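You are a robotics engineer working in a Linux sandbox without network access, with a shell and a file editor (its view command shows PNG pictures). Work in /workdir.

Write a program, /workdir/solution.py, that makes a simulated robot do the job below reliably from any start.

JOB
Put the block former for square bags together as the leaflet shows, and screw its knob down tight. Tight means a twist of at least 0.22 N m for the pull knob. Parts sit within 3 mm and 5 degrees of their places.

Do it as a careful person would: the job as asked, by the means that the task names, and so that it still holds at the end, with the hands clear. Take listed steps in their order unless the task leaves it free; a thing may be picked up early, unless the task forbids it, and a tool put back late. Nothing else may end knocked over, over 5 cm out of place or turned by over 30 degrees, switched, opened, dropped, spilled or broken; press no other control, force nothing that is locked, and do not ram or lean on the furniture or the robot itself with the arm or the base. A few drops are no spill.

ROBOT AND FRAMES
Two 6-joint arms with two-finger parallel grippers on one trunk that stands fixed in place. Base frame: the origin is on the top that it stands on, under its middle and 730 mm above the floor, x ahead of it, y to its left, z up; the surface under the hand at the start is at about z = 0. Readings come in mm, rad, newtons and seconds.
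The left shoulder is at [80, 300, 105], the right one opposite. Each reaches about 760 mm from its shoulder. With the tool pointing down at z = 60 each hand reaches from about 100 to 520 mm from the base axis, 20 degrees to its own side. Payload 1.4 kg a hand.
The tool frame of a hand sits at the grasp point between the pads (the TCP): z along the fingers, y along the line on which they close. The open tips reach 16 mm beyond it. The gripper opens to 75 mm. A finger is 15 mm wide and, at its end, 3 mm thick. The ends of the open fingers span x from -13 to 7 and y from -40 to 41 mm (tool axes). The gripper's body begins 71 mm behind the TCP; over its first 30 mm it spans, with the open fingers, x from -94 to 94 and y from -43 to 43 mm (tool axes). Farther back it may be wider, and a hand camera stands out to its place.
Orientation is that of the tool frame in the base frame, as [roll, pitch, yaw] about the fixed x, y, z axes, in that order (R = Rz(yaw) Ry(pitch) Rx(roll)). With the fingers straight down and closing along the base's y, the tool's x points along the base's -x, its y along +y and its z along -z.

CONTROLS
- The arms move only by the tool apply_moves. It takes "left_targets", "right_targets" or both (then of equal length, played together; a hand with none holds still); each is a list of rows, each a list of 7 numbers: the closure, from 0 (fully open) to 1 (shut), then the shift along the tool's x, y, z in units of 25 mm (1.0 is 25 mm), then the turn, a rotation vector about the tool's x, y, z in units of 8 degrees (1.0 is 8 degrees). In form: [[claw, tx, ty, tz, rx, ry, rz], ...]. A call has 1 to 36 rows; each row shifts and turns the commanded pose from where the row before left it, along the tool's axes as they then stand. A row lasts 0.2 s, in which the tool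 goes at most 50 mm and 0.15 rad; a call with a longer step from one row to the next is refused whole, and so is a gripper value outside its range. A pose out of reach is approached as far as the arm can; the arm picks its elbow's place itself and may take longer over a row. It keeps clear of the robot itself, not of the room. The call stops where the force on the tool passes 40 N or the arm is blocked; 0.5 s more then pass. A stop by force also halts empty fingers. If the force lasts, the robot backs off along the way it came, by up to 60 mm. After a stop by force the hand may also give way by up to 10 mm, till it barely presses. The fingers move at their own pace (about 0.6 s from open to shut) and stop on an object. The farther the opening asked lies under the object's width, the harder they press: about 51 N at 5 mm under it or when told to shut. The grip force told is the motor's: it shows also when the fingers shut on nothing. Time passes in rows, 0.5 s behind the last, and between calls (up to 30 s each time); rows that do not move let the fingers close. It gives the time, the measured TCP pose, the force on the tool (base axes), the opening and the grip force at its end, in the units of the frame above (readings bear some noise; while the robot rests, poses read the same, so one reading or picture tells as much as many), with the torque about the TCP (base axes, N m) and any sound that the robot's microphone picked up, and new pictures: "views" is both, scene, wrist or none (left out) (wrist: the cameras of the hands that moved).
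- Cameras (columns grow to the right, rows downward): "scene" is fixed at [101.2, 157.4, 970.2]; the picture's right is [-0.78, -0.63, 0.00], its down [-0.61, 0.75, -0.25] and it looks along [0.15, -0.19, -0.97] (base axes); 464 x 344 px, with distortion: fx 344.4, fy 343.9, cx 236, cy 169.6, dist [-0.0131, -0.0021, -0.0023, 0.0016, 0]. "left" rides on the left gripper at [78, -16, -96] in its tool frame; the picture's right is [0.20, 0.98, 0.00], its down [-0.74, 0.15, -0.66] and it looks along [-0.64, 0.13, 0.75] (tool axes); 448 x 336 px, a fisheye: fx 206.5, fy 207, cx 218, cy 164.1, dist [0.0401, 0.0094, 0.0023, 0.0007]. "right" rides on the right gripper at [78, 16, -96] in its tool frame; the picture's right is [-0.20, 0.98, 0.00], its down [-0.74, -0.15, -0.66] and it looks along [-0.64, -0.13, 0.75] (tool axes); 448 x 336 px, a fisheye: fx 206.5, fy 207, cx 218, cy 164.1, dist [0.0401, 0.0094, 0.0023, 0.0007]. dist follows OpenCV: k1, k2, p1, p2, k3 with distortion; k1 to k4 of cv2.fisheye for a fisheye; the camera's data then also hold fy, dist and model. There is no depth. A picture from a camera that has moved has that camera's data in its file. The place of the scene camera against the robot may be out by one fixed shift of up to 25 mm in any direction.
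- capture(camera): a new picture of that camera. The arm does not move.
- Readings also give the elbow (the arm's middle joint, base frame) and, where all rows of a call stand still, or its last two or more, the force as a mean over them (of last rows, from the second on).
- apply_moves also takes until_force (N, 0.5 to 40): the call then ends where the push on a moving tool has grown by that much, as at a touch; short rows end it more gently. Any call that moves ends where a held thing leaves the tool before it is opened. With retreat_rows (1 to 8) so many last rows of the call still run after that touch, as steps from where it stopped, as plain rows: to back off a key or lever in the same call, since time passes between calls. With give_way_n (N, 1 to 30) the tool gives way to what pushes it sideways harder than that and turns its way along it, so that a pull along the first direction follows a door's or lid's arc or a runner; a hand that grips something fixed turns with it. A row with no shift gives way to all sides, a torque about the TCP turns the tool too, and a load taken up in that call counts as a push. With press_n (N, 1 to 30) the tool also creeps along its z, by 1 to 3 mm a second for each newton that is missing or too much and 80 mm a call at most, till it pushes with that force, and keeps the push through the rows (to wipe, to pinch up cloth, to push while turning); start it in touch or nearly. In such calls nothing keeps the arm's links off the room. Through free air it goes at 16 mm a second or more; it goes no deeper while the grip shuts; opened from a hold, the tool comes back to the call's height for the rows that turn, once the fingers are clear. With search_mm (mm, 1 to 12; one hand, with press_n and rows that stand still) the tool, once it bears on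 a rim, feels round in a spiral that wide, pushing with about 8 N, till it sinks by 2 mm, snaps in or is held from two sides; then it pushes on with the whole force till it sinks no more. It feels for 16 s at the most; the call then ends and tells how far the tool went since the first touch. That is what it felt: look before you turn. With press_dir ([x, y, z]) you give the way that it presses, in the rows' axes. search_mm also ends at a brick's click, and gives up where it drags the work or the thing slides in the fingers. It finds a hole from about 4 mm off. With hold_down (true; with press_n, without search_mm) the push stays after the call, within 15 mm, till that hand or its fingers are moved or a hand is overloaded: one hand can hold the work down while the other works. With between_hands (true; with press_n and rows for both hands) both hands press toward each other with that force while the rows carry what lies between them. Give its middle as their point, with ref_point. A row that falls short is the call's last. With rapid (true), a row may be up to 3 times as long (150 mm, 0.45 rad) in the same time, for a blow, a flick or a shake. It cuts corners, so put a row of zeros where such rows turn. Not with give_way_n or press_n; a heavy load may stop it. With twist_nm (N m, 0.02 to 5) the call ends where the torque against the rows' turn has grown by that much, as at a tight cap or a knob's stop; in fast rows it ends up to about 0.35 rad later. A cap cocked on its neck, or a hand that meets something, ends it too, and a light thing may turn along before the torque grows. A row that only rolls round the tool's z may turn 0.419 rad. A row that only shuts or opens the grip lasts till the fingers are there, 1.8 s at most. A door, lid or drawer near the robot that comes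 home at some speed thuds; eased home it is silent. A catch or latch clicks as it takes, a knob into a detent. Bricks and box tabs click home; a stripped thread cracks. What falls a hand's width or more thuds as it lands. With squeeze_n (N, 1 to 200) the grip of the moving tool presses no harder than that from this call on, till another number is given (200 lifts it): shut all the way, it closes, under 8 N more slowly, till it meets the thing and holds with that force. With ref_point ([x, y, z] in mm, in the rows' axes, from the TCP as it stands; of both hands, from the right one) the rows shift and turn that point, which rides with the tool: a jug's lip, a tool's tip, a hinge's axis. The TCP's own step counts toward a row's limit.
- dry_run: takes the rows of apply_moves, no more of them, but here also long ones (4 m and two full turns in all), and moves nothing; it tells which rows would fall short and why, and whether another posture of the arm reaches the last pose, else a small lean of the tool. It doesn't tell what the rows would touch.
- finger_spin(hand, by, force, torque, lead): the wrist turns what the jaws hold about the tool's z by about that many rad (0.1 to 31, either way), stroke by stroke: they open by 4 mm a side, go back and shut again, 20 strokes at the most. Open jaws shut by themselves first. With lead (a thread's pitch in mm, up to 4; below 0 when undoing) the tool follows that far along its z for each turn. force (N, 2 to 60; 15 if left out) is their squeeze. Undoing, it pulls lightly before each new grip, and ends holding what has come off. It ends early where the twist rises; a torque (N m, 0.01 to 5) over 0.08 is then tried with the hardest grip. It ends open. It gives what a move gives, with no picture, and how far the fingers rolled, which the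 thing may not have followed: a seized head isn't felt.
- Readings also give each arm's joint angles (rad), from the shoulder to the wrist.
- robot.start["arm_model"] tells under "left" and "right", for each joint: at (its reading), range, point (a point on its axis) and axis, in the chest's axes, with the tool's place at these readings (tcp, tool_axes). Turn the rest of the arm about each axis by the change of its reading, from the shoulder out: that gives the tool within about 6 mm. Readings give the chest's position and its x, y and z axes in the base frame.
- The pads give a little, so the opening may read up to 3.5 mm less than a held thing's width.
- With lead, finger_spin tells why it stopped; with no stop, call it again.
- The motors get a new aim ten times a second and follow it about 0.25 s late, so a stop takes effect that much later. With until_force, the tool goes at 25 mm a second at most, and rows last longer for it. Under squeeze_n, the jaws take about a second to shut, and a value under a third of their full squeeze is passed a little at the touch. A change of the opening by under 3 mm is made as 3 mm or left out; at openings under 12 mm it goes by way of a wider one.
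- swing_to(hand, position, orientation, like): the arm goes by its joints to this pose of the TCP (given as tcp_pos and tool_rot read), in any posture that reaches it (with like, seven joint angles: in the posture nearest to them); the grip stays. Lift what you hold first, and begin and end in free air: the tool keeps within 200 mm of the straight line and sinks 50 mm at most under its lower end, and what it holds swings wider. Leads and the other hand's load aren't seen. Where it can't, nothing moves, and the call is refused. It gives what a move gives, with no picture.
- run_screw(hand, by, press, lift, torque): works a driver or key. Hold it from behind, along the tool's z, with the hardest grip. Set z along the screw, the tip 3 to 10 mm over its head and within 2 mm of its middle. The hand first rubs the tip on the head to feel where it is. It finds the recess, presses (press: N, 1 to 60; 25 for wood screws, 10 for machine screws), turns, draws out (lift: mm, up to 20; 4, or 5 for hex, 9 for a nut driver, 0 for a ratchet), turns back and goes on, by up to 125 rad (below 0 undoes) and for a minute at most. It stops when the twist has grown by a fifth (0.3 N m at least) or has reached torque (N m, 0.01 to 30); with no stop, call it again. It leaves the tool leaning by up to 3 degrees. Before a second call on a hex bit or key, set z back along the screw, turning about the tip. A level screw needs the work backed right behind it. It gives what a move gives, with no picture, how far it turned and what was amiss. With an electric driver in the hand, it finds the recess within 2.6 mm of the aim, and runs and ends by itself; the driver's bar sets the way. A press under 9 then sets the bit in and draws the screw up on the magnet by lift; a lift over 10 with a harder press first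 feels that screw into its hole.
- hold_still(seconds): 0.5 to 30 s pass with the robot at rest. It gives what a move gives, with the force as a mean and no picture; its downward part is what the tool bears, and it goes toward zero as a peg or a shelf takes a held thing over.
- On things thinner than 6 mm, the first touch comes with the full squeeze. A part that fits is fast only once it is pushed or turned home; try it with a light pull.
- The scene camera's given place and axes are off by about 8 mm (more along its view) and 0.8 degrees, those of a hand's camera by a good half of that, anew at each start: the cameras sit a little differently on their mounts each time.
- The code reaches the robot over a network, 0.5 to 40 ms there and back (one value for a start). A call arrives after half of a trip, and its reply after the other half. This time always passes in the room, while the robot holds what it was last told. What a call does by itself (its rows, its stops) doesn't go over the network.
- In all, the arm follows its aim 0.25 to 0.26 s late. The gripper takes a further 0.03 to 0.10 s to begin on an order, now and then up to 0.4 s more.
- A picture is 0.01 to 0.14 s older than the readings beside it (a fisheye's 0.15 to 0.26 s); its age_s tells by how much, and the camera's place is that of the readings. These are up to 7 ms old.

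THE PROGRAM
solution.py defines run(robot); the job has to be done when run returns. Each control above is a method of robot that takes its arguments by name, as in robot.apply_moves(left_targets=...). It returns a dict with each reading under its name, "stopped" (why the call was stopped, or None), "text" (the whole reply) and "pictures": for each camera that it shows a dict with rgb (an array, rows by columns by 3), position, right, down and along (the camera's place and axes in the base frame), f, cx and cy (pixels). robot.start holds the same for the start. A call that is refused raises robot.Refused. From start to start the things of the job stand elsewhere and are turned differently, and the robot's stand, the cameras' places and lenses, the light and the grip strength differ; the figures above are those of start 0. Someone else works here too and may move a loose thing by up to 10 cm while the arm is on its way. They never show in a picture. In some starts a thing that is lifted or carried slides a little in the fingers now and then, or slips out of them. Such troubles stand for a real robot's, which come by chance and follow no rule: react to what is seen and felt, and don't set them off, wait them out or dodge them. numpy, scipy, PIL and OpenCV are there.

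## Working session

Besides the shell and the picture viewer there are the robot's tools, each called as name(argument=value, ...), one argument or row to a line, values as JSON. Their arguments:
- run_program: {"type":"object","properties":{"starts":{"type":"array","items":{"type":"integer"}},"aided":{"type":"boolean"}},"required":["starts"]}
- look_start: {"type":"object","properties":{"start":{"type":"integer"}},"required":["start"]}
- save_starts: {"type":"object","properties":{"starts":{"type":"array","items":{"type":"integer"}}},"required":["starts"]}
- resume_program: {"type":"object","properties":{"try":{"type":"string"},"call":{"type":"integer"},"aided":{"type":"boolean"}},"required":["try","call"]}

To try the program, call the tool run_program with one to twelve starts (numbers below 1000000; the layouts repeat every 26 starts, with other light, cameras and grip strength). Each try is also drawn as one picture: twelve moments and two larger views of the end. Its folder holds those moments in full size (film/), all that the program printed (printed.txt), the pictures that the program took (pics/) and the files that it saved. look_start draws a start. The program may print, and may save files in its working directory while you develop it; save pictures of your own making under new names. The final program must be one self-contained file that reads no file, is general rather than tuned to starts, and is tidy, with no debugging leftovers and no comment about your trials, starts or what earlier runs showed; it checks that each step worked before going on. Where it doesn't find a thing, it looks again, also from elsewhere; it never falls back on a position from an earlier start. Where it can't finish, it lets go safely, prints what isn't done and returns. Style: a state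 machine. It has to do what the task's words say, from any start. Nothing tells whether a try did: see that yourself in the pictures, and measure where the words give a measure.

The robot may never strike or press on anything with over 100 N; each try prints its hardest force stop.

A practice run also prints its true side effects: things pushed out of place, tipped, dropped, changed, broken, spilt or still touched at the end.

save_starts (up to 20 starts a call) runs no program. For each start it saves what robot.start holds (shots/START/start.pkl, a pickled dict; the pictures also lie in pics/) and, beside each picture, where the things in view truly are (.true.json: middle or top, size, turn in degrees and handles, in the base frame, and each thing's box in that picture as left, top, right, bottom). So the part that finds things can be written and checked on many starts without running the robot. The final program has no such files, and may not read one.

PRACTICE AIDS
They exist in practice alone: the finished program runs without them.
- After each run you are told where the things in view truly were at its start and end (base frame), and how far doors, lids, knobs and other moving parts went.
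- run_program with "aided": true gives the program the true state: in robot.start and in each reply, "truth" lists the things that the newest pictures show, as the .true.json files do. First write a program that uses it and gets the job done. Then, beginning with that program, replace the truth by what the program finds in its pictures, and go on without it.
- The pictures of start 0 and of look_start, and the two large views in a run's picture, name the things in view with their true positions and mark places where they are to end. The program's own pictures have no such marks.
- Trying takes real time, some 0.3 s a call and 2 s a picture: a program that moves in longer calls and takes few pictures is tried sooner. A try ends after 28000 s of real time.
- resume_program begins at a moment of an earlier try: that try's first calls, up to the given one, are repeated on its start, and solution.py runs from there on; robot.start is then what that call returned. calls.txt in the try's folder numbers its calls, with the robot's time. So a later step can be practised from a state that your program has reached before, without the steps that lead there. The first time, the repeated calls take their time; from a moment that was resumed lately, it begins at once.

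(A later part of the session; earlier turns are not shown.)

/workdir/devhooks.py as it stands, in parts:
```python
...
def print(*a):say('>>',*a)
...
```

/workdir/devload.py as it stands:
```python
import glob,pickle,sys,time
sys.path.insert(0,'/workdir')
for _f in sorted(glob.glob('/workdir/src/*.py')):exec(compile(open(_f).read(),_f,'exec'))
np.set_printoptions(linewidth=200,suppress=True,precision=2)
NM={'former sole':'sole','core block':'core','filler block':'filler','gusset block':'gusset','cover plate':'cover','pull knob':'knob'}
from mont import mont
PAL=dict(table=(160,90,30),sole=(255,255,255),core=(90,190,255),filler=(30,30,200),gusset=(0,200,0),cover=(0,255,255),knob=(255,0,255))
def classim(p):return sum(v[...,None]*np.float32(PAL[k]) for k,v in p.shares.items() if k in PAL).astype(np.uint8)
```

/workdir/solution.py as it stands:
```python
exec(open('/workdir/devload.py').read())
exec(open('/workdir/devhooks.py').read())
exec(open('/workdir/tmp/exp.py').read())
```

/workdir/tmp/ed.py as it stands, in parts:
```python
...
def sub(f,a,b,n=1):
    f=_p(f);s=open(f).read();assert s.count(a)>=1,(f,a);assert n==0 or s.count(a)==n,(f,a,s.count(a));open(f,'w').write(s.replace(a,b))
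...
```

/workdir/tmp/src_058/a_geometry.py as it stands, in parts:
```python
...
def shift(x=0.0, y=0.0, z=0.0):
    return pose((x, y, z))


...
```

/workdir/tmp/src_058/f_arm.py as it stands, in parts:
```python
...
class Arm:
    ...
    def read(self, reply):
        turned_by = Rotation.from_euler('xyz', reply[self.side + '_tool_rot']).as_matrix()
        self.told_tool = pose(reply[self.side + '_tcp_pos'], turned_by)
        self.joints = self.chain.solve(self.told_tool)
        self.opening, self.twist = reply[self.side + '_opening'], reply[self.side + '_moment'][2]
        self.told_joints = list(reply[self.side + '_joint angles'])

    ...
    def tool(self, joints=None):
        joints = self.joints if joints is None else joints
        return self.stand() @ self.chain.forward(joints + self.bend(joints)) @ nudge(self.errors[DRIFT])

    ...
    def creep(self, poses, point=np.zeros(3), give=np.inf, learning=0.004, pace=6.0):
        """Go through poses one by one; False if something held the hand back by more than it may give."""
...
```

run_program(
  starts=[285,286,287,288,289,290,291,292,293,294,306,309],
)

```text
start 285: the program ran to its end; ended at 980 s after 565 calls; force stops 0; side effects: none; picture: runs/064_start285/film.png
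truly, at the start (base frame, mm): former sole middle [383.0, -16.0, 63.0], turned -166.0 degrees; core block middle [655.0, 75.0, 50.0], turned -142.0 degrees; filler block middle [385.0, 170.0, 50.0], turned 33.0 degrees; gusset block middle [484.0, -149.0, 50.0], turned -69.0 degrees; filler block middle [260.0, -122.0, 50.0], turned 89.0 degrees; gusset block middle [117.0, -81.0, 50.0], turned -176.0 degrees; cover plate middle [245.0, 86.0, 6.0], turned 3.0 degrees; pull knob middle [455.0, 140.0, 18.0], turned 154.0 degrees; leaflet middle [479.0, -334.0, 133.0], turned -177.0 degrees
truly, at the end (base frame, mm): former sole middle [268.0, 44.0, 63.0], turned -76.0 degrees; core block middle [268.0, 45.0, 56.0], turned -76.0 degrees; filler block middle [276.0, 10.0, 56.0], turned -76.0 degrees; gusset block middle [282.0, -10.0, 56.0], turned -76.0 degrees; filler block middle [259.0, 79.0, 56.0], turned 104.0 degrees; gusset block middle [254.0, 99.0, 56.0], turned 104.0 degrees; cover plate middle [268.0, 44.0, 112.0], turned -77.0 degrees; pull knob middle [268.0, 44.0, 141.0], turned -3.0 degrees; leaflet middle [479.0, -334.0, 133.0], turned -177.0 degrees

start 286: the program ran to its end; ended at 664 s after 401 calls; force stops 0; side effects: none; picture: runs/064_start286/film.png
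truly, at the start (base frame, mm): former sole middle [186.0, -58.0, 63.0], turned -83.0 degrees; core block middle [280.0, -177.0, 50.0], turned 150.0 degrees; filler block middle [274.0, 230.0, 50.0], turned 112.0 degrees; gusset block middle [350.0, 202.0, 50.0], turned -175.0 degrees; filler block middle [291.0, -5.0, 50.0], turned 29.0 degrees; gusset block middle [366.0, -283.0, 50.0], turned -76.0 degrees; cover plate middle [475.0, -171.0, 6.0], turned -176.0 degrees; pull knob middle [493.0, 184.0, 18.0], turned 100.0 degrees; banded white bag stack middle [660.0, 510.0, 19.0], turned 2.0 degrees; leaflet middle [661.0, -37.0, 133.0], turned -89.0 degrees
truly, at the end (base frame, mm): former sole middle [168.0, 26.0, 63.0], turned -91.0 degrees; core block middle [167.0, 26.0, 56.0], turned -92.0 degrees; filler block middle [169.0, 61.0, 56.0], turned 88.0 degrees; gusset block middle [169.0, 82.0, 56.0], turned 88.0 degrees; filler block middle [167.0, -9.0, 56.0], turned -92.0 degrees; gusset block middle [167.0, -30.0, 56.0], turned -92.0 degrees; cover plate middle [167.0, 26.0, 112.0], turned -91.0 degrees; pull knob middle [168.0, 26.0, 141.0], turned -172.0 degrees

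start 287: the program ran to its end; ended at 741 s after 446 calls; force stops 0; side effects: none; picture: runs/064_start287/film.png
truly, at the start (base frame, mm): former sole middle [173.0, 105.0, 63.0], turned 174.0 degrees; core block middle [401.0, 120.0, 50.0], turned 24.0 degrees; filler block middle [403.0, 223.0, 50.0], turned 172.0 degrees; gusset block middle [279.0, -47.0, 50.0], turned 28.0 degrees; filler block middle [319.0, -398.0, 50.0], turned 147.0 degrees; gusset block middle [477.0, -175.0, 50.0], turned -38.0 degrees; cover plate middle [140.0, -147.0, 6.0], turned 70.0 degrees; pull knob middle [174.0, 189.0, 18.0], turned 37.0 degrees; banded white bag stack middle [660.0, 510.0, 19.0], turned 2.0 degrees; leaflet middle [649.0, -30.0, 133.0], turned -91.0 degrees
truly, at the end (base frame, mm): former sole middle [147.0, 45.0, 63.0], turned 90.0 degrees; core block middle [147.0, 46.0, 56.0], turned -90.0 degrees; filler block middle [147.0, 81.0, 56.0], turned 90.0 degrees; gusset block middle [148.0, -10.0, 56.0], turned -90.0 degrees; filler block middle [147.0, 11.0, 56.0], turned -90.0 degrees; gusset block middle [147.0, 102.0, 56.0], turned 90.0 degrees; cover plate middle [147.0, 45.0, 112.0], turned 90.0 degrees; pull knob middle [147.0, 45.0, 141.0], turned 92.0 degrees

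start 288: the program ran to its end; ended at 663 s after 408 calls; force stops 0; side effects: none; picture: runs/064_start288/film.png
truly, at the start (base frame, mm): former sole middle [191.0, 156.0, 63.0], turned -27.0 degrees; core block middle [384.0, 253.0, 50.0], turned 25.0 degrees; filler block middle [411.0, 116.0, 50.0], turned 104.0 degrees; gusset block middle [247.0, 298.0, 50.0], turned -151.0 degrees; filler block middle [228.0, -114.0, 50.0], turned -30.0 degrees; gusset block middle [260.0, -285.0, 50.0], turned -116.0 degrees; cover plate middle [359.0, -178.0, 6.0], turned 63.0 degrees; pull knob middle [473.0, 289.0, 18.0], turned 164.0 degrees; leaflet middle [650.0, 63.0, 133.0], turned -84.0 degrees; banded white bag stack middle [660.0, 610.0, 19.0], turned 2.0 degrees
truly, at the end (base frame, mm): former sole middle [278.0, 53.0, 63.0], turned -75.0 degrees; core block middle [278.0, 53.0, 56.0], turned -75.0 degrees; filler block middle [268.0, 86.0, 56.0], turned 105.0 degrees; gusset block middle [263.0, 107.0, 56.0], turned 105.0 degrees; filler block middle [287.0, 18.0, 56.0], turned -75.0 degrees; gusset block middle [293.0, -3.0, 56.0], turned -75.0 degrees; cover plate middle [278.0, 53.0, 112.0], turned 106.0 degrees; pull knob middle [278.0, 53.0, 141.0], turned -117.0 degrees; leaflet middle [650.0, 63.0, 133.0], turned -84.0 degrees

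start 289: the program ran to its end; ended at 732 s after 448 calls; force stops 0; side effects: none; picture: runs/064_start289/film.png
truly, at the start (base frame, mm): former sole middle [254.0, 3.0, 63.0], turned -18.0 degrees; core block middle [398.0, -4.0, 50.0], turned -68.0 degrees; filler block middle [342.0, 177.0, 50.0], turned -178.0 degrees; gusset block middle [132.0, 117.0, 50.0], turned 110.0 degrees; filler block middle [465.0, -77.0, 50.0], turned -86.0 degrees; gusset block middle [118.0, -27.0, 50.0], turned 120.0 degrees; cover plate middle [357.0, -166.0, 6.0], turned 167.0 degrees; pull knob middle [363.0, 88.0, 18.0], turned 10.0 degrees; leaflet middle [637.0, 156.0, 133.0], turned -94.0 degrees; banded white bag stack middle [660.0, 610.0, 19.0], turned 2.0 degrees
truly, at the end (base frame, mm): former sole middle [249.0, 4.0, 63.0], turned -75.0 degrees; core block middle [249.0, 4.0, 56.0], turned -76.0 degrees; filler block middle [242.0, 39.0, 56.0], turned 104.0 degrees; gusset block middle [237.0, 59.0, 56.0], turned 104.0 degrees; filler block middle [258.0, -30.0, 56.0], turned -76.0 degrees; gusset block middle [263.0, -50.0, 56.0], turned -77.0 degrees; cover plate middle [249.0, 4.0, 112.0], turned -76.0 degrees; pull knob middle [249.0, 4.0, 141.0], turned -138.0 degrees; leaflet middle [637.0, 156.0, 133.0], turned -94.0 degrees

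start 290: the program ran to its end; ended at 774 s after 465 calls; force stops 0; side effects: none; picture: runs/064_start290/film.png
truly, at the start (base frame, mm): former sole middle [307.0, -340.0, 63.0], turned -62.0 degrees; core block middle [557.0, -250.0, 50.0], turned 105.0 degrees; filler block middle [308.0, -59.0, 50.0], turned -49.0 degrees; gusset block middle [279.0, 73.0, 50.0], turned -15.0 degrees; filler block middle [568.0, -370.0, 50.0], turned -119.0 degrees; gusset block middle [371.0, -480.0, 50.0], turned -103.0 degrees; cover plate middle [344.0, -180.0, 6.0], turned -34.0 degrees; pull knob middle [175.0, -6.0, 18.0], turned -175.0 degrees; banded white bag stack middle [247.0, 474.0, 19.0], turned 47.0 degrees; leaflet middle [617.0, 82.0, 133.0], turned -43.0 degrees
truly, at the end (base frame, mm): former sole middle [171.0, 17.0, 63.0], turned 89.0 degrees; core block middle [171.0, 18.0, 56.0], turned 89.0 degrees; filler block middle [172.0, 53.0, 56.0], turned 89.0 degrees; gusset block middle [170.0, -38.0, 56.0], turned -91.0 degrees; filler block middle [170.0, -17.0, 56.0], turned -91.0 degrees; gusset block middle [172.0, 74.0, 56.0], turned 89.0 degrees; cover plate middle [171.0, 17.0, 112.0], turned 89.0 degrees; pull knob middle [171.0, 17.0, 141.0], turned 106.0 degrees; banded white bag stack middle [247.0, 474.0, 19.0], turned 47.0 degrees; leaflet middle [617.0, 82.0, 133.0], turned -43.0 degrees

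start 291: the program ran to its end; ended at 783 s after 478 calls; force stops 0; side effects: none; picture: runs/064_start291/film.png
truly, at the start (base frame, mm): former sole middle [394.0, 232.0, 63.0], turned 166.0 degrees; core block middle [512.0, 483.0, 50.0], turned -18.0 degrees; filler block middle [397.0, 457.0, 50.0], turned -154.0 degrees; gusset block middle [309.0, 93.0, 50.0], turned -106.0 degrees; filler block middle [13.0, 136.0, 50.0], turned -71.0 degrees; gusset block middle [215.0, 1.0, 50.0], turned 39.0 degrees; cover plate middle [190.0, 214.0, 6.0], turned 16.0 degrees; pull knob middle [535.0, 240.0, 18.0], turned -104.0 degrees; leaflet middle [538.0, -15.0, 133.0], turned -141.0 degrees
truly, at the end (base frame, mm): former sole middle [184.0, 16.0, 63.0], turned 88.0 degrees; core block middle [184.0, 16.0, 56.0], turned -92.0 degrees; filler block middle [186.0, 52.0, 56.0], turned 88.0 degrees; gusset block middle [182.0, -40.0, 56.0], turned -92.0 degrees; filler block middle [183.0, -19.0, 56.0], turned -92.0 degrees; gusset block middle [186.0, 73.0, 56.0], turned 88.0 degrees; cover plate middle [183.0, 16.0, 112.0], turned -92.0 degrees; pull knob middle [184.0, 16.0, 141.0], turned -78.0 degrees; leaflet middle [538.0, -15.0, 133.0], turned -141.0 degrees

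start 292: the program ran to its end; ended at 814 s after 485 calls; force stops 0; side effects: none; picture: runs/064_start292/film.png
truly, at the start (base frame, mm): former sole middle [276.0, 100.0, 63.0], turned -83.0 degrees; core block middle [219.0, 271.0, 50.0], turned 22.0 degrees; filler block middle [478.0, 319.0, 50.0], turned -157.0 degrees; gusset block middle [380.0, 10.0, 50.0], turned 9.0 degrees; filler block middle [291.0, -207.0, 50.0], turned -86.0 degrees; gusset block middle [361.0, -324.0, 50.0], turned -7.0 degrees; cover plate middle [180.0, -85.0, 6.0], turned -131.0 degrees; pull knob middle [204.0, 92.0, 18.0], turned -8.0 degrees; banded white bag stack middle [660.0, 510.0, 19.0], turned 2.0 degrees; leaflet middle [653.0, -20.0, 133.0], turned -89.0 degrees
truly, at the end (base frame, mm): former sole middle [223.0, -55.0, 63.0], turned -74.0 degrees; core block middle [224.0, -56.0, 56.0], turned -75.0 degrees; filler block middle [215.0, -22.0, 56.0], turned 105.0 degrees; gusset block middle [239.0, -111.0, 56.0], turned -73.0 degrees; filler block middle [233.0, -91.0, 56.0], turned -75.0 degrees; gusset block middle [210.0, -2.0, 56.0], turned 105.0 degrees; cover plate middle [223.0, -55.0, 112.0], turned -74.0 degrees; pull knob middle [223.0, -55.0, 141.0], turned 163.0 degrees; leaflet middle [653.0, -20.0, 133.0], turned -89.0 degrees

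start 293: the program ran to its end; ended at 671 s after 421 calls; force stops 0; side effects: none; picture: runs/064_start293/film.png
truly, at the start (base frame, mm): former sole middle [468.0, -24.0, 63.0], turned -80.0 degrees; core block middle [208.0, 310.0, 50.0], turned 36.0 degrees; filler block middle [278.0, 200.0, 50.0], turned -82.0 degrees; gusset block middle [331.0, -170.0, 50.0], turned 162.0 degrees; filler block middle [297.0, -75.0, 50.0], turned 6.0 degrees; gusset block middle [167.0, -16.0, 50.0], turned 28.0 degrees; cover plate middle [236.0, -224.0, 6.0], turned 64.0 degrees; pull knob middle [350.0, 60.0, 18.0], turned 111.0 degrees; banded white bag stack middle [660.0, 510.0, 19.0], turned 2.0 degrees; leaflet middle [636.0, -9.0, 133.0], turned -88.0 degrees
truly, at the end (base frame, mm): former sole middle [224.0, 71.0, 63.0], turned -60.0 degrees; core block middle [224.0, 71.0, 56.0], turned -60.0 degrees; filler block middle [206.0, 102.0, 56.0], turned 120.0 degrees; gusset block middle [252.0, 23.0, 56.0], turned -60.0 degrees; filler block middle [242.0, 41.0, 56.0], turned -60.0 degrees; gusset block middle [195.0, 120.0, 56.0], turned 120.0 degrees; cover plate middle [223.0, 71.0, 112.0], turned 120.0 degrees; pull knob middle [224.0, 71.0, 141.0], turned -131.0 degrees; leaflet middle [636.0, -9.0, 133.0], turned -88.0 degrees

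start 294: the program ran to its end; ended at 729 s after 453 calls; force stops 0; side effects: none; picture: runs/064_start294/film.png
truly, at the start (base frame, mm): former sole middle [311.0, 169.0, 63.0], turned 148.0 degrees; core block middle [74.0, 123.0, 50.0], turned -160.0 degrees; filler block middle [405.0, -31.0, 50.0], turned -62.0 degrees; gusset block middle [414.0, 219.0, 50.0], turned -179.0 degrees; filler block middle [266.0, -17.0, 50.0], turned -141.0 degrees; gusset block middle [224.0, -322.0, 50.0], turned 55.0 degrees; cover plate middle [228.0, -205.0, 6.0], turned 19.0 degrees; pull knob middle [478.0, 91.0, 18.0], turned 22.0 degrees; banded white bag stack middle [660.0, 510.0, 19.0], turned 2.0 degrees; leaflet middle [646.0, -29.0, 133.0], turned -91.0 degrees
truly, at the end (base frame, mm): former sole middle [168.0, -16.0, 63.0], turned 90.0 degrees; core block middle [168.0, -16.0, 56.0], turned -90.0 degrees; filler block middle [168.0, -51.0, 56.0], turned -90.0 degrees; gusset block middle [168.0, 40.0, 56.0], turned 90.0 degrees; filler block middle [168.0, 19.0, 56.0], turned 90.0 degrees; gusset block middle [168.0, -72.0, 56.0], turned -90.0 degrees; cover plate middle [168.0, -16.0, 112.0], turned 90.0 degrees; pull knob middle [168.0, -16.0, 141.0], turned 90.0 degrees

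start 306: the program ran to its end; ended at 780 s after 466 calls; force stops 0; side effects: none; picture: runs/064_start306/film.png
truly, at the start (base frame, mm): former sole middle [119.0, 73.0, 63.0], turned 102.0 degrees; core block middle [359.0, -10.0, 50.0], turned -132.0 degrees; filler block middle [300.0, 505.0, 50.0], turned 113.0 degrees; gusset block middle [265.0, 322.0, 50.0], turned 134.0 degrees; filler block middle [249.0, -162.0, 50.0], turned -79.0 degrees; gusset block middle [299.0, 124.0, 50.0], turned -101.0 degrees; cover plate middle [62.0, -109.0, 6.0], turned 1.0 degrees; pull knob middle [400.0, 84.0, 18.0], turned -43.0 degrees; leaflet middle [595.0, 115.0, 133.0], turned -94.0 degrees; banded white bag stack middle [610.0, 660.0, 19.0], turned 2.0 degrees
truly, at the end (base frame, mm): former sole middle [212.0, -4.0, 63.0], turned 105.0 degrees; core block middle [212.0, -5.0, 56.0], turned -75.0 degrees; filler block middle [203.0, 29.0, 56.0], turned 105.0 degrees; gusset block middle [197.0, 50.0, 56.0], turned 105.0 degrees; filler block middle [221.0, -38.0, 56.0], turned -75.0 degrees; gusset block middle [227.0, -59.0, 56.0], turned -75.0 degrees; cover plate middle [212.0, -5.0, 112.0], turned -76.0 degrees; pull knob middle [212.0, -4.0, 141.0], turned 145.0 degrees; leaflet middle [595.0, 115.0, 133.0], turned -94.0 degrees

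start 309: the program ran to its end; ended at 665 s after 406 calls; force stops 0; side effects: none; picture: runs/064_start309/film.png
truly, at the start (base frame, mm): former sole middle [457.0, -149.0, 63.0], turned 110.0 degrees; core block middle [449.0, 142.0, 50.0], turned -168.0 degrees; filler block middle [172.0, 187.0, 50.0], turned -126.0 degrees; gusset block middle [368.0, 210.0, 50.0], turned 119.0 degrees; filler block middle [212.0, -174.0, 50.0], turned -119.0 degrees; gusset block middle [357.0, -226.0, 50.0], turned -102.0 degrees; cover plate middle [283.0, -343.0, 6.0], turned -147.0 degrees; pull knob middle [207.0, 126.0, 18.0], turned -90.0 degrees; leaflet middle [660.0, 56.0, 133.0], turned -93.0 degrees; banded white bag stack middle [660.0, 510.0, 19.0], turned 2.0 degrees
truly, at the end (base frame, mm): former sole middle [244.0, -25.0, 63.0], turned 89.0 degrees; core block middle [243.0, -25.0, 56.0], turned 89.0 degrees; filler block middle [244.0, 10.0, 56.0], turned 89.0 degrees; gusset block middle [244.0, 31.0, 56.0], turned 89.0 degrees; filler block middle [242.0, -60.0, 56.0], turned -91.0 degrees; gusset block middle [242.0, -81.0, 56.0], turned -91.0 degrees; cover plate middle [244.0, -25.0, 112.0], turned -91.0 degrees; pull knob middle [244.0, -25.0, 141.0], turned 99.0 degrees; leaflet middle [660.0, 56.0, 133.0], turned -93.0 degrees
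```

```bash
cd /workdir && for d in runs/064_*; do echo -n "${d#runs/064_start}: "; grep -h ">> X" $d/log.txt | sed 's/.*>> X //' | tr -d ',' | tr '\n' '|'; echo; done; python3 tmp/sm.py 064 | grep -v "Not done" | cut -c1-200; python3 - <<'E'
import glob,re,numpy as np
for pre in ('058','064'):
    n=m=0;low=[]
    for f in glob.glob(f'/workdir/runs/{pre}*/log.txt'):
        t=open(f).read();n+=t.count('STATE insert');m+=len(re.findall(r'inserted .*\n.*STATE try_again',t))
    print(pre,n,m)
E
```

```text
285: aligned [0.2 -0.1 11.0]|down [0.2 0.5 6.8]|swept -108 [-0.1 -0.4 6.2]|pull [0.3 1.1 2.3] [8.4 2.2 8.6]|
286: aligned [0.5 -0.4 12.0]|down [0.8 -1.5 6.5]|swept -60 [-0.1 -3.0 7.3]|pull [-0.0 0.7 0.6] [-2.2 -2.9 7.9]|
287: aligned [-0.3 0.6 11.0]|down [0.5 -0.2 7.2]|swept -60 [1.4 -0.6 6.2]|pull [0.9 1.9 2.3] [0.4 -0.6 8.5]|
288: aligned [0.5 0.1 12.6]|down [0.8 -0.8 7.0]|swept -84 [1.0 -1.2 7.2]|pull [0.3 1.2 1.9] [-4.8 -4.3 9.1]|
289: aligned [0.5 0.3 11.9]|down [1.3 0.2 6.3]|swept -60 [1.6 -0.5 6.0]|pull [0.2 1.6 2.5] [-4.1 -1.6 8.5]|
290: aligned [-0.1 -0.1 12.1]|down [-0.3 -0.6 6.3]|swept -48 [-0.6 -1.6 6.1]|pull [1.2 2.0 3.1] [-7.3 0.2 9.2]|
291: aligned [-0.0 0.0 11.2]|down [-0.2 0.8 7.0]|swept -54 [-0.0 2.0 6.4]|pull [0.2 0.5 1.5] [-0.2 2.1 7.9]|
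292: aligned [0.5 0.6 11.4]|down [1.1 0.0 6.7]|swept -24 [0.8 1.4 6.5]|pull [0.2 0.9 2.3] [6.0 -3.1 8.9]|
293: aligned [0.1 0.7 10.7]|down [-0.4 -0.1 7.3]|swept -48 [-0.8 1.4 6.8]|pull [0.7 2.1 4.1] [2.1 -3.2 11.0]|
294: aligned [0.3 0.1 11.5]|down [0.6 -0.3 6.7]|swept -60 [0.5 -2.6 6.4]|pull [0.3 0.7 1.9] [-4.3 -4.3 8.3]|
306: aligned [-0.3 0.1 11.2]|down [-0.0 -0.2 6.5]|swept -102 [-0.6 2.9 6.8]|pull [0.6 1.4 2.6] [3.6 -1.4 9.4]|
309: aligned [0.3 -0.3 10.5]|down [-0.6 -0.9 6.1]|swept -36 [-0.8 -1.2 6.0]|pull [0.7 1.3 2.9] [2.7 -3.9 8.9]|
== 064_start285 29:lCOV~ 54:lSOL SLIP 76:rSOL 101:rCOR~ 125:lCOR 180:lFIL 222:rFIL 
   229 grasp: the filler is no longer seen 236:rFIL~ 
   239 approach: the filler is not seen where it should be 252:lFIL 295:rGUS~ 320:lGUS 368:rGUS~ 393:lGUS 445:lCOV 487:lKNO 
   493 grasp: the knob is no longer seen 498:lKNO 
   530 X aligned [0.2, -0.1, 11.0] 
   533 X down [0.2, 0.5, 6.8] 
   535 X swept -108 [-0.1, -0.4, 6.2] 
   538 X pull [0.3, 1.1, 2.3] [8.4, 2.2, 8.6] 
== 064_start286 37:lSOL 61:rCOR 121:lFIL 166:lFIL 215:lGUS 257:rGUS 307:rCOV 344:lKNO 
   374 X aligned [0.5, -0.4, 12.0] 
   377 X down [0.8, -1.5, 6.5] 
   379 X swept -60 [-0.1, -3.0, 7.3] 
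   382 X pull [-0.0, 0.7, 0.6] [-2.2, -2.9, 7.9] 
== 064_start287 39:lSOL 63:lCOR miss 133:lFIL 174:rFIL 221:rGUS 268:lGUS 316:lCOV~ 341:rCOV 378:lKNO 
   417 X aligned [-0.3, 0.6, 11.0] 
   420 X down [0.5, -0.2, 7.2] 
   422 X swept -60 [1.4, -0.6, 6.2] 
   425 X pull [0.9, 1.9, 2.3] [0.4, -0.6, 8.5] 
== 064_start288 39:lSOL 63:lCOR 111:lFIL 159:lFIL 203:rGUS 246:lGUS 293:rCOV 
   300 grasp: the cover is no longer seen 305:rCOV 342:lKNO 
   380 X aligned [0.5, 0.1, 12.6] 
   383 X down [0.8, -0.8, 7.0] 
   385 X swept -84 [1.0, -1.2, 7.2] 
   388 X pull [0.3, 1.2, 1.9] [-4.8, -4.3, 9.1] 
== 064_start289 39:lSOL 63:lCOR 115:lFIL 158:rFIL miss 221:rGUS 267:rGUS~ 291:lGUS 345:rCOV 382:lKNO 
   419 X aligned [0.5, 0.3, 11.9] 
   422 X down [1.3, 0.2, 6.3] 
   424 X swept -60 [1.6, -0.5, 6.0] 
   427 X pull [0.2, 1.6, 2.5] [-4.1, -1.6, 8.5] 
== 064_start290 39:lKNO~ 63:rSOL 88:rCOR~ 112:lCOR 157:rFIL miss 222:rFIL 267:rGUS 321:lGUS 370:rCOV 409:rKNO 
   436 X aligned [-0.1, -0.1, 12.1] 
   439 X down [-0.3, -0.6, 6.3] 
   441 X swept -48 [-0.6, -1.6, 6.1] 
   444 X pull [1.2, 2.0, 3.1] [-7.3, 0.2, 9.2] 
== 064_start291 37:lGUS~ 62:lSOL 86:lCOR 135:lFIL 180:lFIL 230:rGUS 278:rGUS miss 356:lCOV SLIP 377:lCOV 424:lKNO 
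   448 X aligned [-0.0, 0.0, 11.2] 
   451 X down [-0.2, 0.8, 7.0] 
   453 X swept -54 [-0.0, 2.0, 6.4] 
   456 X pull [0.2, 0.5, 1.5] [-0.2, 2.1, 7.9] 
== 064_start292 39:rCOV~ 63:lSOL 88:lCOR 140:lFIL miss 229:rFIL 279:rGUS 322:lGUS 389:rCOV 430:rKNO 
   456 X aligned [0.5, 0.6, 11.4] 
   459 X down [1.1, 0.0, 6.7] 
   461 X swept -24 [0.8, 1.4, 6.5] 
   464 X pull [0.2, 0.9, 2.3] [6.0, -3.1, 8.9] 
== 064_start293 39:rSOL 63:lCOR 110:lFIL 154:lFIL~ 178:lFIL 223:lGUS 269:rGUS 323:rCOV 363:rKNO 
   392 X aligned [0.1, 0.7, 10.7] 
   395 X down [-0.4, -0.1, 7.3] 
   397 X swept -48 [-0.8, 1.4, 6.8] 
   400 X pull [0.7, 2.1, 4.1] [2.1, -3.2, 11.0] 
== 064_start294 39:lSOL 63:lCOR 106:lFIL 147:lFIL 188:lGUS miss 246:rGUS~ 271:rGUS 318:rCOV 
   325 grasp: the cover is no longer seen 330:rCOV~ 354:rCOV 393:lKNO 
   422 X aligned [0.3, 0.1, 11.5] 
   425 X down [0.6, -0.3, 6.7] 
   427 X swept -60 [0.5, -2.6, 6.4] 
   430 X pull [0.3, 0.7, 1.9] [-4.3, -4.3, 8.3] 
== 064_start306 41:lSOL 65:rCOR 122:rFIL miss 190:lFIL 250:lGUS 295:lGUS 343:rCOV SLIP 362:rCOV 410:rKNO 
   437 X aligned [-0.3, 0.1, 11.2] 
   440 X down [-0.0, -0.2, 6.5] 
   442 X swept -102 [-0.6, 2.9, 6.8] 
   445 X pull [0.6, 1.4, 2.6] [3.6, -1.4, 9.4] 
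== 064_start309 39:rSOL 63:lCOR 113:lFIL 158:lFIL 211:rGUS 265:lGUS 316:rCOV 353:rKNO 
   378 X aligned [0.3, -0.3, 10.5] 
   381 X down [-0.6, -0.9, 6.1] 
   383 X swept -36 [-0.8, -1.2, 6.0] 
   386 X pull [0.7, 1.3, 2.9] [2.7, -3.9, 8.9] 
058 82 10
064 79 7
```

```bash
cd /workdir; grep -n "def start_thread" -A75 src/j_job.py; cat tmp/exp.py | head -50; cat tmp/build.py
```

```text
444:    def start_thread(self):
445-        """Set the knob on the stud and turn it; if the thread has taken, it holds against a light pull."""
446-        arm, top, aim = self.arm, SEATS['knob'].slide, pose(self.seat_frame()[:3, :2] @ self.aim())
447-        self.grip, self.wound = inverse(self.part.frame), 0.0
448-        arm.creep([aim @ self.on_knob(0, top + gap) for gap in (2, -1, -3)], learning=0.001, pace=2.0)
449-        angles = np.linspace(0, min(self.swing()[-1], -20 * DEG), 12)
450-        arm.sweep([aim @ self.on_knob(angle, top - 1) for angle in angles], push=4.0)
451-        arm.relax()
452-        before = arm.tool()
453-        arm.creep([shift(z=7) @ before], learning=0.0)
454-        if arm.tool()[2, 3] - before[2, 3] > 4.0:
455-            return self.try_again
456-        arm.creep([before], learning=0.0)
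457-        self.let_knob_go()
458-        self.scene.let_go(arm, 'knob')
459-        self.grip, self.wound = KNOB_GRIP, -angles[-1]
460-        return self.wind
461-
462-    def reach_knob(self):
463-        """Come back, with open jaws, to the knob that stands on the stud."""
464-        self.grip = KNOB_GRIP
465-        self.arm, angles = self.longest_stroke()
466-        arm, angle = self.arm, angles[len(angles) // 2]
467-        self.park(arm.other)
468-        arm.set_opening(KNOB_OPENING)
469-        self.travel(arm, arm.eased(self.on_knob(angle) @ shift(z=-HOVER)))
470-        self.scene.jostle(3.0, 3.0)
471-        if not self.scene.former_in(self.scene.look(arm)):
472-            raise Trouble('the former is not seen where it should be')
473-        if not arm.creep([self.on_knob(angle) @ shift(z=-back) for back in (NEAR, 20, 10, 2)], give=7.0):
474-            raise Trouble('the hand met something on its way to the knob')
475-        return self.wind
476-
477-    def let_knob_go(self):
478-        self.arm.relax()
479-        self.arm.set_opening(KNOB_OPENING)
480-        self.arm.get_in_step()
481-
482-    def grip_knob(self, angle):
483-        """Swing the open jaws back round the knob, see where the former now stands, and shut them."""
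484-        arm = self.arm
485-        now = angle - (angle - self.knob_angle() + 1) % (2 * np.pi) + 1
486-        arm.sweep([shift(z=2) @ self.on_knob(each) for each in np.linspace(now, angle, 14)])
487-        self.scene.jostle(2.0, 3.0)
488-        if not self.scene.former_in(self.scene.look(arm)):
489-            raise Trouble('the former is not seen under the hand')
490-        arm.settle(self.on_knob(angle), 1.5, np.zeros(3))
491-        arm.set_opening(0.0)
492-        if abs(arm.opening - self.move.grasp.width) > 3:
493-            raise Trouble('the jaws did not shut on the knob')
494-
495-    def wind(self):
496-        """One stroke of the knob, bearing down in the last turns; a growing twist means that it is home."""
497-        arm, angles = self.arm, self.swing()
498-        push = np.interp(self.wound / (2 * np.pi), (2, 4), (3.0, 13.0))
499-        if len(angles) <= min(len(self.longest_stroke()[1]), STROKE) / 2:
500-            self.back_off(arm)
501-            return self.reach_knob
502-        self.grip_knob(angles[0])
503-        try:
504-            for run, options in ((angles[:3], {}), (angles[2:], {'twist_nm': 0.14})):
505-                arm.sweep([self.on_knob(angle) for angle in run], push, **options)
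506-                snug = arm.twist > IDLE_TWIST + 0.14
507-                if snug:
508-                    break
509-        except Stopped:
510-            snug = True
511-        self.wound += max(abs(wrap(angles[0] - self.knob_angle())), 15 * DEG)
512-        self.let_knob_go()
513-        if self.wound > 2 * np.pi * (SEATS['knob'].slide / THREAD_PITCH + 4):
514-            raise Trouble('the knob turns without coming down')
515-        return self.tighten if snug else self.wind
516-
517-    def tighten(self):
518-        """Bearing down keeps the former from turning along until the twist is high enough."""
519-        arm, angles = self.arm, self.swing()
def start_thread(self):
    arm, top, aim = self.arm, SEATS['knob'].slide, pose(self.seat_frame()[:3, :2] @ self.aim())
    self.grip, self.wound = inverse(self.part.frame), 0.0
    off=lambda:carry(inverse(self.seat_frame()),carry(arm.tool(),self.foot())).round(1).tolist()
    say('>> X aligned',off())
    arm.creep([aim @ self.on_knob(0, top + gap) for gap in (2, -1, -3)], learning=0.001, pace=2.0)
    say('>> X down',off())
    angles = np.linspace(0, min(self.swing()[-1], -20 * DEG), 12)
    arm.sweep([aim @ self.on_knob(angle, top - 1) for angle in angles], push=4.0)
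    arm.relax()
    say('>> X swept',round(angles[-1]/DEG),off())
    before = arm.tool();rises=[]
    for z in (7,10,13):
        arm.creep([shift(z=z) @ before], learning=0.0);rises.append(round(float(arm.tool()[2, 3] - before[2, 3]),1))
        if rises[0]>4 and z==10:break
    say('>> X pull',rises,off())
    if rises[0] > 4.0 or rises[-1]>10:
        return self.try_again
    arm.creep([before], learning=0.0)
    self.let_knob_go()
    self.scene.let_go(arm, 'knob')
    self.grip, self.wound = KNOB_GRIP, -angles[-1]
    return self.wind
Job.start_thread=start_thread
_wind=Job.wind
def wind(self):
    DEV['winds']=DEV.get('winds',0)+1
    return _wind(self) if DEV['winds']<2 else None
Job.wind=wind
import glob
HEAD = '''"""Puts the block former for square bags together and screws its pull knob down tight.

The hand cameras find the parts by colour and fix their poses by fitting their edges. One Kalman
filter holds these poses together with the arms' own errors. A state machine (class Job) then fits
the parts in the leaflet's order: sole, core, fillers, gussets, cover and knob.
"""
'''
text = HEAD + '\n\n\n'.join(open(f).read().strip('\n') for f in sorted(glob.glob('/workdir/src/*.py'))) + '\n'
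open('/workdir/solution.py', 'w').write(text)
compile(text, 'solution.py', 'exec')
print(len(text.split('\n')), 'lines, longest', max(map(len, text.split('\n'))))
```

```bash
cd /workdir; sed -n 395,443p src/j_job.py; sed -n 517,640p src/j_job.py; grep -n "def creep" -A45 src/f_arm.py
```

```text
        return self.release if self.has_entered() else self.try_again

    def try_again(self):
        self.misses += 1
        tool, rise = self.arm.tool(), max(SEATS[self.move.seat].slide - self.height_left(), 0) + 10
        self.arm.creep([shift(z=height) @ tool for height in np.arange(rise, 0, -18)[::-1]])
        self.scene.jostle(3.0, 2.0)
        if self.misses >= len(AIMS):
            raise Trouble(f'the {self.part.kind} does not go in')
        return self.bring

    # Screwing the knob down
    def on_knob(self, angle, height=None):
        """The tool pose that holds the knob, turned by this angle about the stud."""
        if height is None:
            height = max(SEATS['knob'].slide - 0.5 - THREAD_PITCH * self.wound / (2 * np.pi), 0)
        return self.seat_frame() @ upright(0, 0, angle, height) @ self.seat_turn @ self.grip

    def knob_angle(self):
        return yaw_of(inverse(self.seat_frame()) @ self.arm.tool() @ inverse(self.seat_turn @ self.grip))

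    def strokes(self, arm):
        """The clockwise strokes, as runs of angles, that an arm can make with ease."""
        angles = np.arange(360, -360, -6) * DEG
        joints = np.nan_to_num(arm.solve(np.array([self.on_knob(angle) for angle in angles])))
        gaps = Room(self.scene, arm, self.scene.loose(), with_other=False).clearance(joints, KNOB_OPENING)[:, 0]
        able = (arm.chain.slack(joints) > 0.09) & (gaps > 10) & (not arm.dazzled)
        runs = np.split(np.arange(len(able)), np.flatnonzero(np.diff(able)) + 1)
        return [angles[run] for run in runs if able[run[0]]]

    def longest_stroke(self):
        options = [(arm, run) for arm in (self.arm, self.arm.other) for run in self.strokes(arm) if len(run) > 5]
        if not options:
            raise Trouble('the knob cannot be turned where the former stands')
        return max(options, key=lambda option: min(len(option[1]), STROKE))

    def swing(self):
        """The middle part of the stroke in which the hand now is."""
        now = self.knob_angle()
        run = min(self.strokes(self.arm), key=lambda run: np.abs(run - now).min(), default=np.array([now]))
        spare = max(len(run) - STROKE, 0) // 2
        return run[spare:len(run) - spare]

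    def allow_first_stroke(self):
        """Bring the knob to the stud so turned that the wrist can go on turning it."""
        self.grip, self.wound = inverse(self.part.frame), 0.0
        run = min(self.strokes(self.arm), key=lambda run: np.abs(run).min(), default=np.zeros(1))
        self.seat_turn = turn(z=min(max(run[-1] + 54 * DEG, 0), run[0])) @ self.seat_turn

    def tighten(self):
        """Bearing down keeps the former from turning along until the twist is high enough."""
        arm, angles = self.arm, self.swing()
        angle, push = angles[len(angles) // 3], 10.0
        self.grip_knob(angle)
        for count in range(12):
            arm.sweep([self.on_knob(angle - step * DEG) for step in range(4)], push)
            angle -= 3 * DEG
            if arm.twist > IDLE_TWIST + TIGHT_TWIST or count > 3 and arm.twist < IDLE_TWIST + 0.08:
                break
            push = min(push + 2.5, 25.0)
        self.twist = arm.twist - IDLE_TWIST
        self.let_knob_go()
        if self.twist < TIGHT_TWIST:
            return self.wind
        self.back_off(arm)
        self.scene.jostle(2.0, 3.0)
        self.scene.look(arm)
        return self.finish

    # When something has gone wrong
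    def recover(self):
        """Find out whether the hand still holds its part, and get it free of things."""
        arm, part = self.arm, self.part
        self.scene.shaken = True
        arm.get_in_step()
        if not part:
            return self.seek
        self.planner.shun(self.move, 3.0)
        if arm.load:
            arm.set_opening(0.0)
            if arm.opening > max(self.move.grasp.width - 8, 1.5):
                return self.release if self.has_entered() else self.put_away
            print(f'the {part.kind} has slipped out of the hand')
            self.scene.let_go(arm)
            if self.scene.seated and footprint_gap(FORMER, self.scene.seated['sole'].frame, part.middle()) < 5:
                self.scene.forget(part)
        arm.relax()
        arm.set_opening(self.move.grasp.opening)
        self.back_off(arm)
        return self.review

    def shove(self):
        """Set the shut fingers down behind a part and push it over the table."""
        arm, part, travel = self.arm, self.part, self.move.travel
        before = self.look_at(part.middle())
        self.park(arm.other)
        arm.set_opening(0.0)
        self.travel(arm, arm.eased(shift(z=HOVER) @ part.frame @ self.move.grasp.tool))
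        if self.scene.look(arm) is not part.sight and (not before or before is not part.sight):
            raise Trouble(f'the {part.kind} is not seen where it should be')
        start, way = part.frame @ self.move.grasp.tool, travel / length(travel)
        if not arm.creep([shift(z=height) @ start for height in (50, 30, 15, 5, 0)], give=7.0):
            raise Trouble(f'the hand met something on its way behind the {part.kind}')
        arm.creep([pose(share * (travel + SHOVE_RUN_UP * way)) @ start for share in np.arange(1, 7) / 6], give=10.0)
        tool = arm.tool()
        part.frame = at_rest(part.kind, pose(tool[:3, 3] - start[:3, 3] - SHOVE_RUN_UP * way) @ part.frame)
        self.rig.belief.fade(part.slot, 0, doubt_on_table(15, 15))
        arm.creep([pose(height * UP - 8 * way) @ tool for height in (5, 40, HOVER)])
        return self.review

    def put_away(self):
        self.move = self.planner.put_away(self.part, self.arm, self.move.grasp)
        self.arm.creep([shift(z=15) @ self.arm.tool()])
        return self.set_down

    def review(self):
        """Look from several sides at where the part should be; if it is not seen there, it is not there."""
        scene, part, seen = self.scene, self.part, False
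        self.focus = part.middle()
        if scene.seated:
            scene.jostle(3.0, 2.0)
        for _ in range(4):
            sight = self.look_at(self.focus)
            seen |= sight is not None and part.sight is sight
            if not scene.missing() and (seen or part not in scene.parts):
                break
        if not seen:
            scene.forget(part)
        return self.plan

    def abandon(self):
        """Nothing else works: lower what the hand holds until it bears, and let go."""
        arm, tool = self.arm, self.arm.tool()
        if arm.load and tool[2, 3] > 25:
            arm.creep([shift(z=-drop) @ tool for drop in np.arange(8, tool[2, 3] - 15, 8)], give=6.0)
        arm.relax()
        arm.set_opening(FULL_OPENING)
        self.back_off(arm)

    def finish(self):
        for arm in (self.arm, self.arm.other):
            self.park(arm)


def run(robot):
    job = Job(robot)
    job.run(job.survey)
190:    def creep(self, poses, point=np.zeros(3), give=np.inf, learning=0.004, pace=6.0):
191-        """Go through poses one by one; False if something held the hand back by more than it may give."""
192-        course = carry(poses[-1], point) - carry(self.tool(), point)
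193-        before = self.joints
194-        for goal in poses:
195-            joints = self.eased(goal)
196-            step, error = joints - before, joints - self.joints
197-            way = np.where(np.abs(step) > 0.005, np.sign(step), np.sign(error) * (np.abs(error) > 0.005))
198-            self.glide(joints, way, learning, pace)
199-            before = joints
200-            if (carry(goal, point) - carry(self.tool(), point)) @ course > give * length(course):
201-                return False
202-        return True
203-
204-    def sweep(self, poses, push=0.0, **options):
205-        """Go through closely spaced poses in one run, pushing straight down with so many newtons."""
206-        joints = self.solve(np.array(poses))
207-        if not (self.chain.slack(joints) > 0).all():
208-            raise Trouble(f'a pose is out of reach for the {self.side} arm')
209-        heights = self.chain.forward(joints[-1] + 1e-3 * np.eye(7, 6))[:, 2, 3]
210-        way = np.clip(np.gradient(joints, axis=0) / 0.004, -1, 1)
211-        friction = self.lead.mean(0) + way * (self.lead[1] - self.lead[0]) / 2
212-        self.follow(list(joints + friction - push * (heights[:6] - heights[6]) / STIFFNESS)[1:], 24.0, **options)
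213-
214-    def can_reach(self, tool):
215-        """Ask the robot whether it would go straight to a pose, or shy away from its own body."""
216-        row = self.row(step_between(self.command, self.chain.forward(self.solve(tool))))
217-        return 'fall short' not in self.rig.robot.dry_run(**{self.side + '_targets': [row]})['text']
218-
219-    def relax(self):
220-        """Stop pushing against whatever the hand has met."""
221-        self.follow([self.joints + self.lead.mean(0)])
222-
223-    def set_opening(self, opening, **options):
224-        self.closure = 1 - opening / FULL_OPENING
225-        self.send([self.row()] * 2, **options)
226-
227-    def picture(self):
228-        return self.send([self.row()], views='wrist')['pictures'][self.side]
229-
230-    def get_in_step(self):
231-        """After a stop the command is only roughly known; in free air, set it anew."""
232-        if not self.in_step:
233-            angles = Rotation.from_matrix(self.told_tool[:3, :3]).as_euler('xyz')
234-            self.command, self.in_step = self.told_tool, True
235-            self.rig.call('swing_to', hand=self.side, position=self.command[:3, 3].tolist(),
```

```bash
cd /workdir; cat > tmp/e99.py <<'EOF'
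exec(open('tmp/ed.py').read())
sub('j_job','''        arm.creep([shift(z=7) @ before], learning=0.0)
        if arm.tool()[2, 3] - before[2, 3] > 4.0:
''','''        arm.creep([shift(z=pull) @ before for pull in (7, 10)], learning=0.0)
        if arm.tool()[2, 3] - before[2, 3] > 3.4:
''')
EOF
python3 tmp/e99.py; : > tmp/exp.py; python3 tmp/build.py; grep -n "def align" -A40 src/j_job.py; grep -n "say(\|DEV\|TODO\|debug\|print(" solution.py; python3 -m pyflakes solution.py 2>&1 | head
```

```text
2634 lines, longest 120
346:    def align(self):
347-        """Learn the joints' friction well over the rim, then line the part up close over it."""
348-        arm, seat = self.arm, SEATS[self.move.seat]
349-        arm.creep([self.over_seat(seat.slide + 18, self.aim())])
350-        arm.settle(self.over_seat(seat.slide + 11, self.aim()), 1.2, self.foot())
351-        for _ in range(6):
352-            before = self.seat_frame()
353-            arm.settle(self.over_seat(seat.slide + GAP, self.aim()), 0.5, self.foot())
354-            if self.check_load().former_missed:
355-                return self.try_again
356-            caught = seat.kind == 'knob' and length(step_between(before, self.seat_frame())[3:]) > 6 * DEG
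357-            if caught or arm.miss(self.over_seat(seat.slide + GAP, self.aim()), self.foot()) < 0.8:
358-                break
359-        return self.start_thread if seat.kind == 'knob' else self.insert
360-
361-    def foot(self):
362-        """The middle of the held part's lower end, in the tool frame."""
363-        return (self.part.frame @ inverse(self.seat_turn))[:3, 3]
364-
365-    def height_left(self):
366-        return carry(self.arm.tool(), self.foot())[2] - SEATS[self.move.seat].place[2, 3]
367-
368-    def has_entered(self):
369-        """Whether the held part is down in its guide, and neither on its rim nor beside it."""
370-        if self.move.seat in (None, 'sole'):
371-            return False
372-        seat, held = SEATS[self.move.seat], inverse(self.seat_frame()) @ self.part.where() @ inverse(self.seat_turn)
373-        beside = length(carry(held, seat.slide / 2 * UP)[:2]) > (6.3 if seat.kind in DOVETAILED else 12)
374-        return not beside and held[2, 3] < seat.slide - (-1 if seat.kind == 'knob' else 12)
375-
376-    def insert(self):
377-        """Feel the part in, slide it down, and on the way steer it to its place on the sole."""
378-        arm, seat, foot = self.arm, SEATS[self.move.seat], self.foot()
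379-        entry = seat.slide - np.array([2, 7, 12, 18])
380-        heights = [*entry[entry > 5], *np.arange(entry[-1] - 13, 8, -13.0), 3, -2, -7]
381-        depths = [seat.slide - height for height in heights if height < self.height_left() + 2]
382-        poses = [self.over_seat(seat.slide - depth, self.aim() * np.interp(depth, (8, 25), (1, 0)),
383-                                np.interp(depth / seat.slide, (0.25, 0.8), (0, 1))) for depth in depths]
384-        lead, feeling = arm.lead.copy(), sum(depth <= 18 for depth in depths)
385-        if not feeling or arm.creep(poses[:feeling], foot, 4.0, 0.001, 2.0):
386-            arm.creep(poses[feeling:], foot, 5.0, 0.002)
2069:            print(f'{state.__name__}: {trouble}')
2081:        print('Not done: ' + '; '.join(undone) if undone else
2209:            print(f'a {wanted[0]} is nowhere to be found')
2222:            print(f'the {self.arm.side} hand shoves the {self.part.kind} into the open')
2225:        print(f'the {self.arm.side} hand takes the {self.part.kind} to {goal}')
2233:                print(f'the {name} does not sit right')
2569:            print(f'the {part.kind} has slipped out of the hand')
python3.13: No module named pyflakes
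```

```bash
cd /workdir; cp solution.py tmp/solution_v6.py; cp -r src tmp/src_v6
```

```text
(no output)
```

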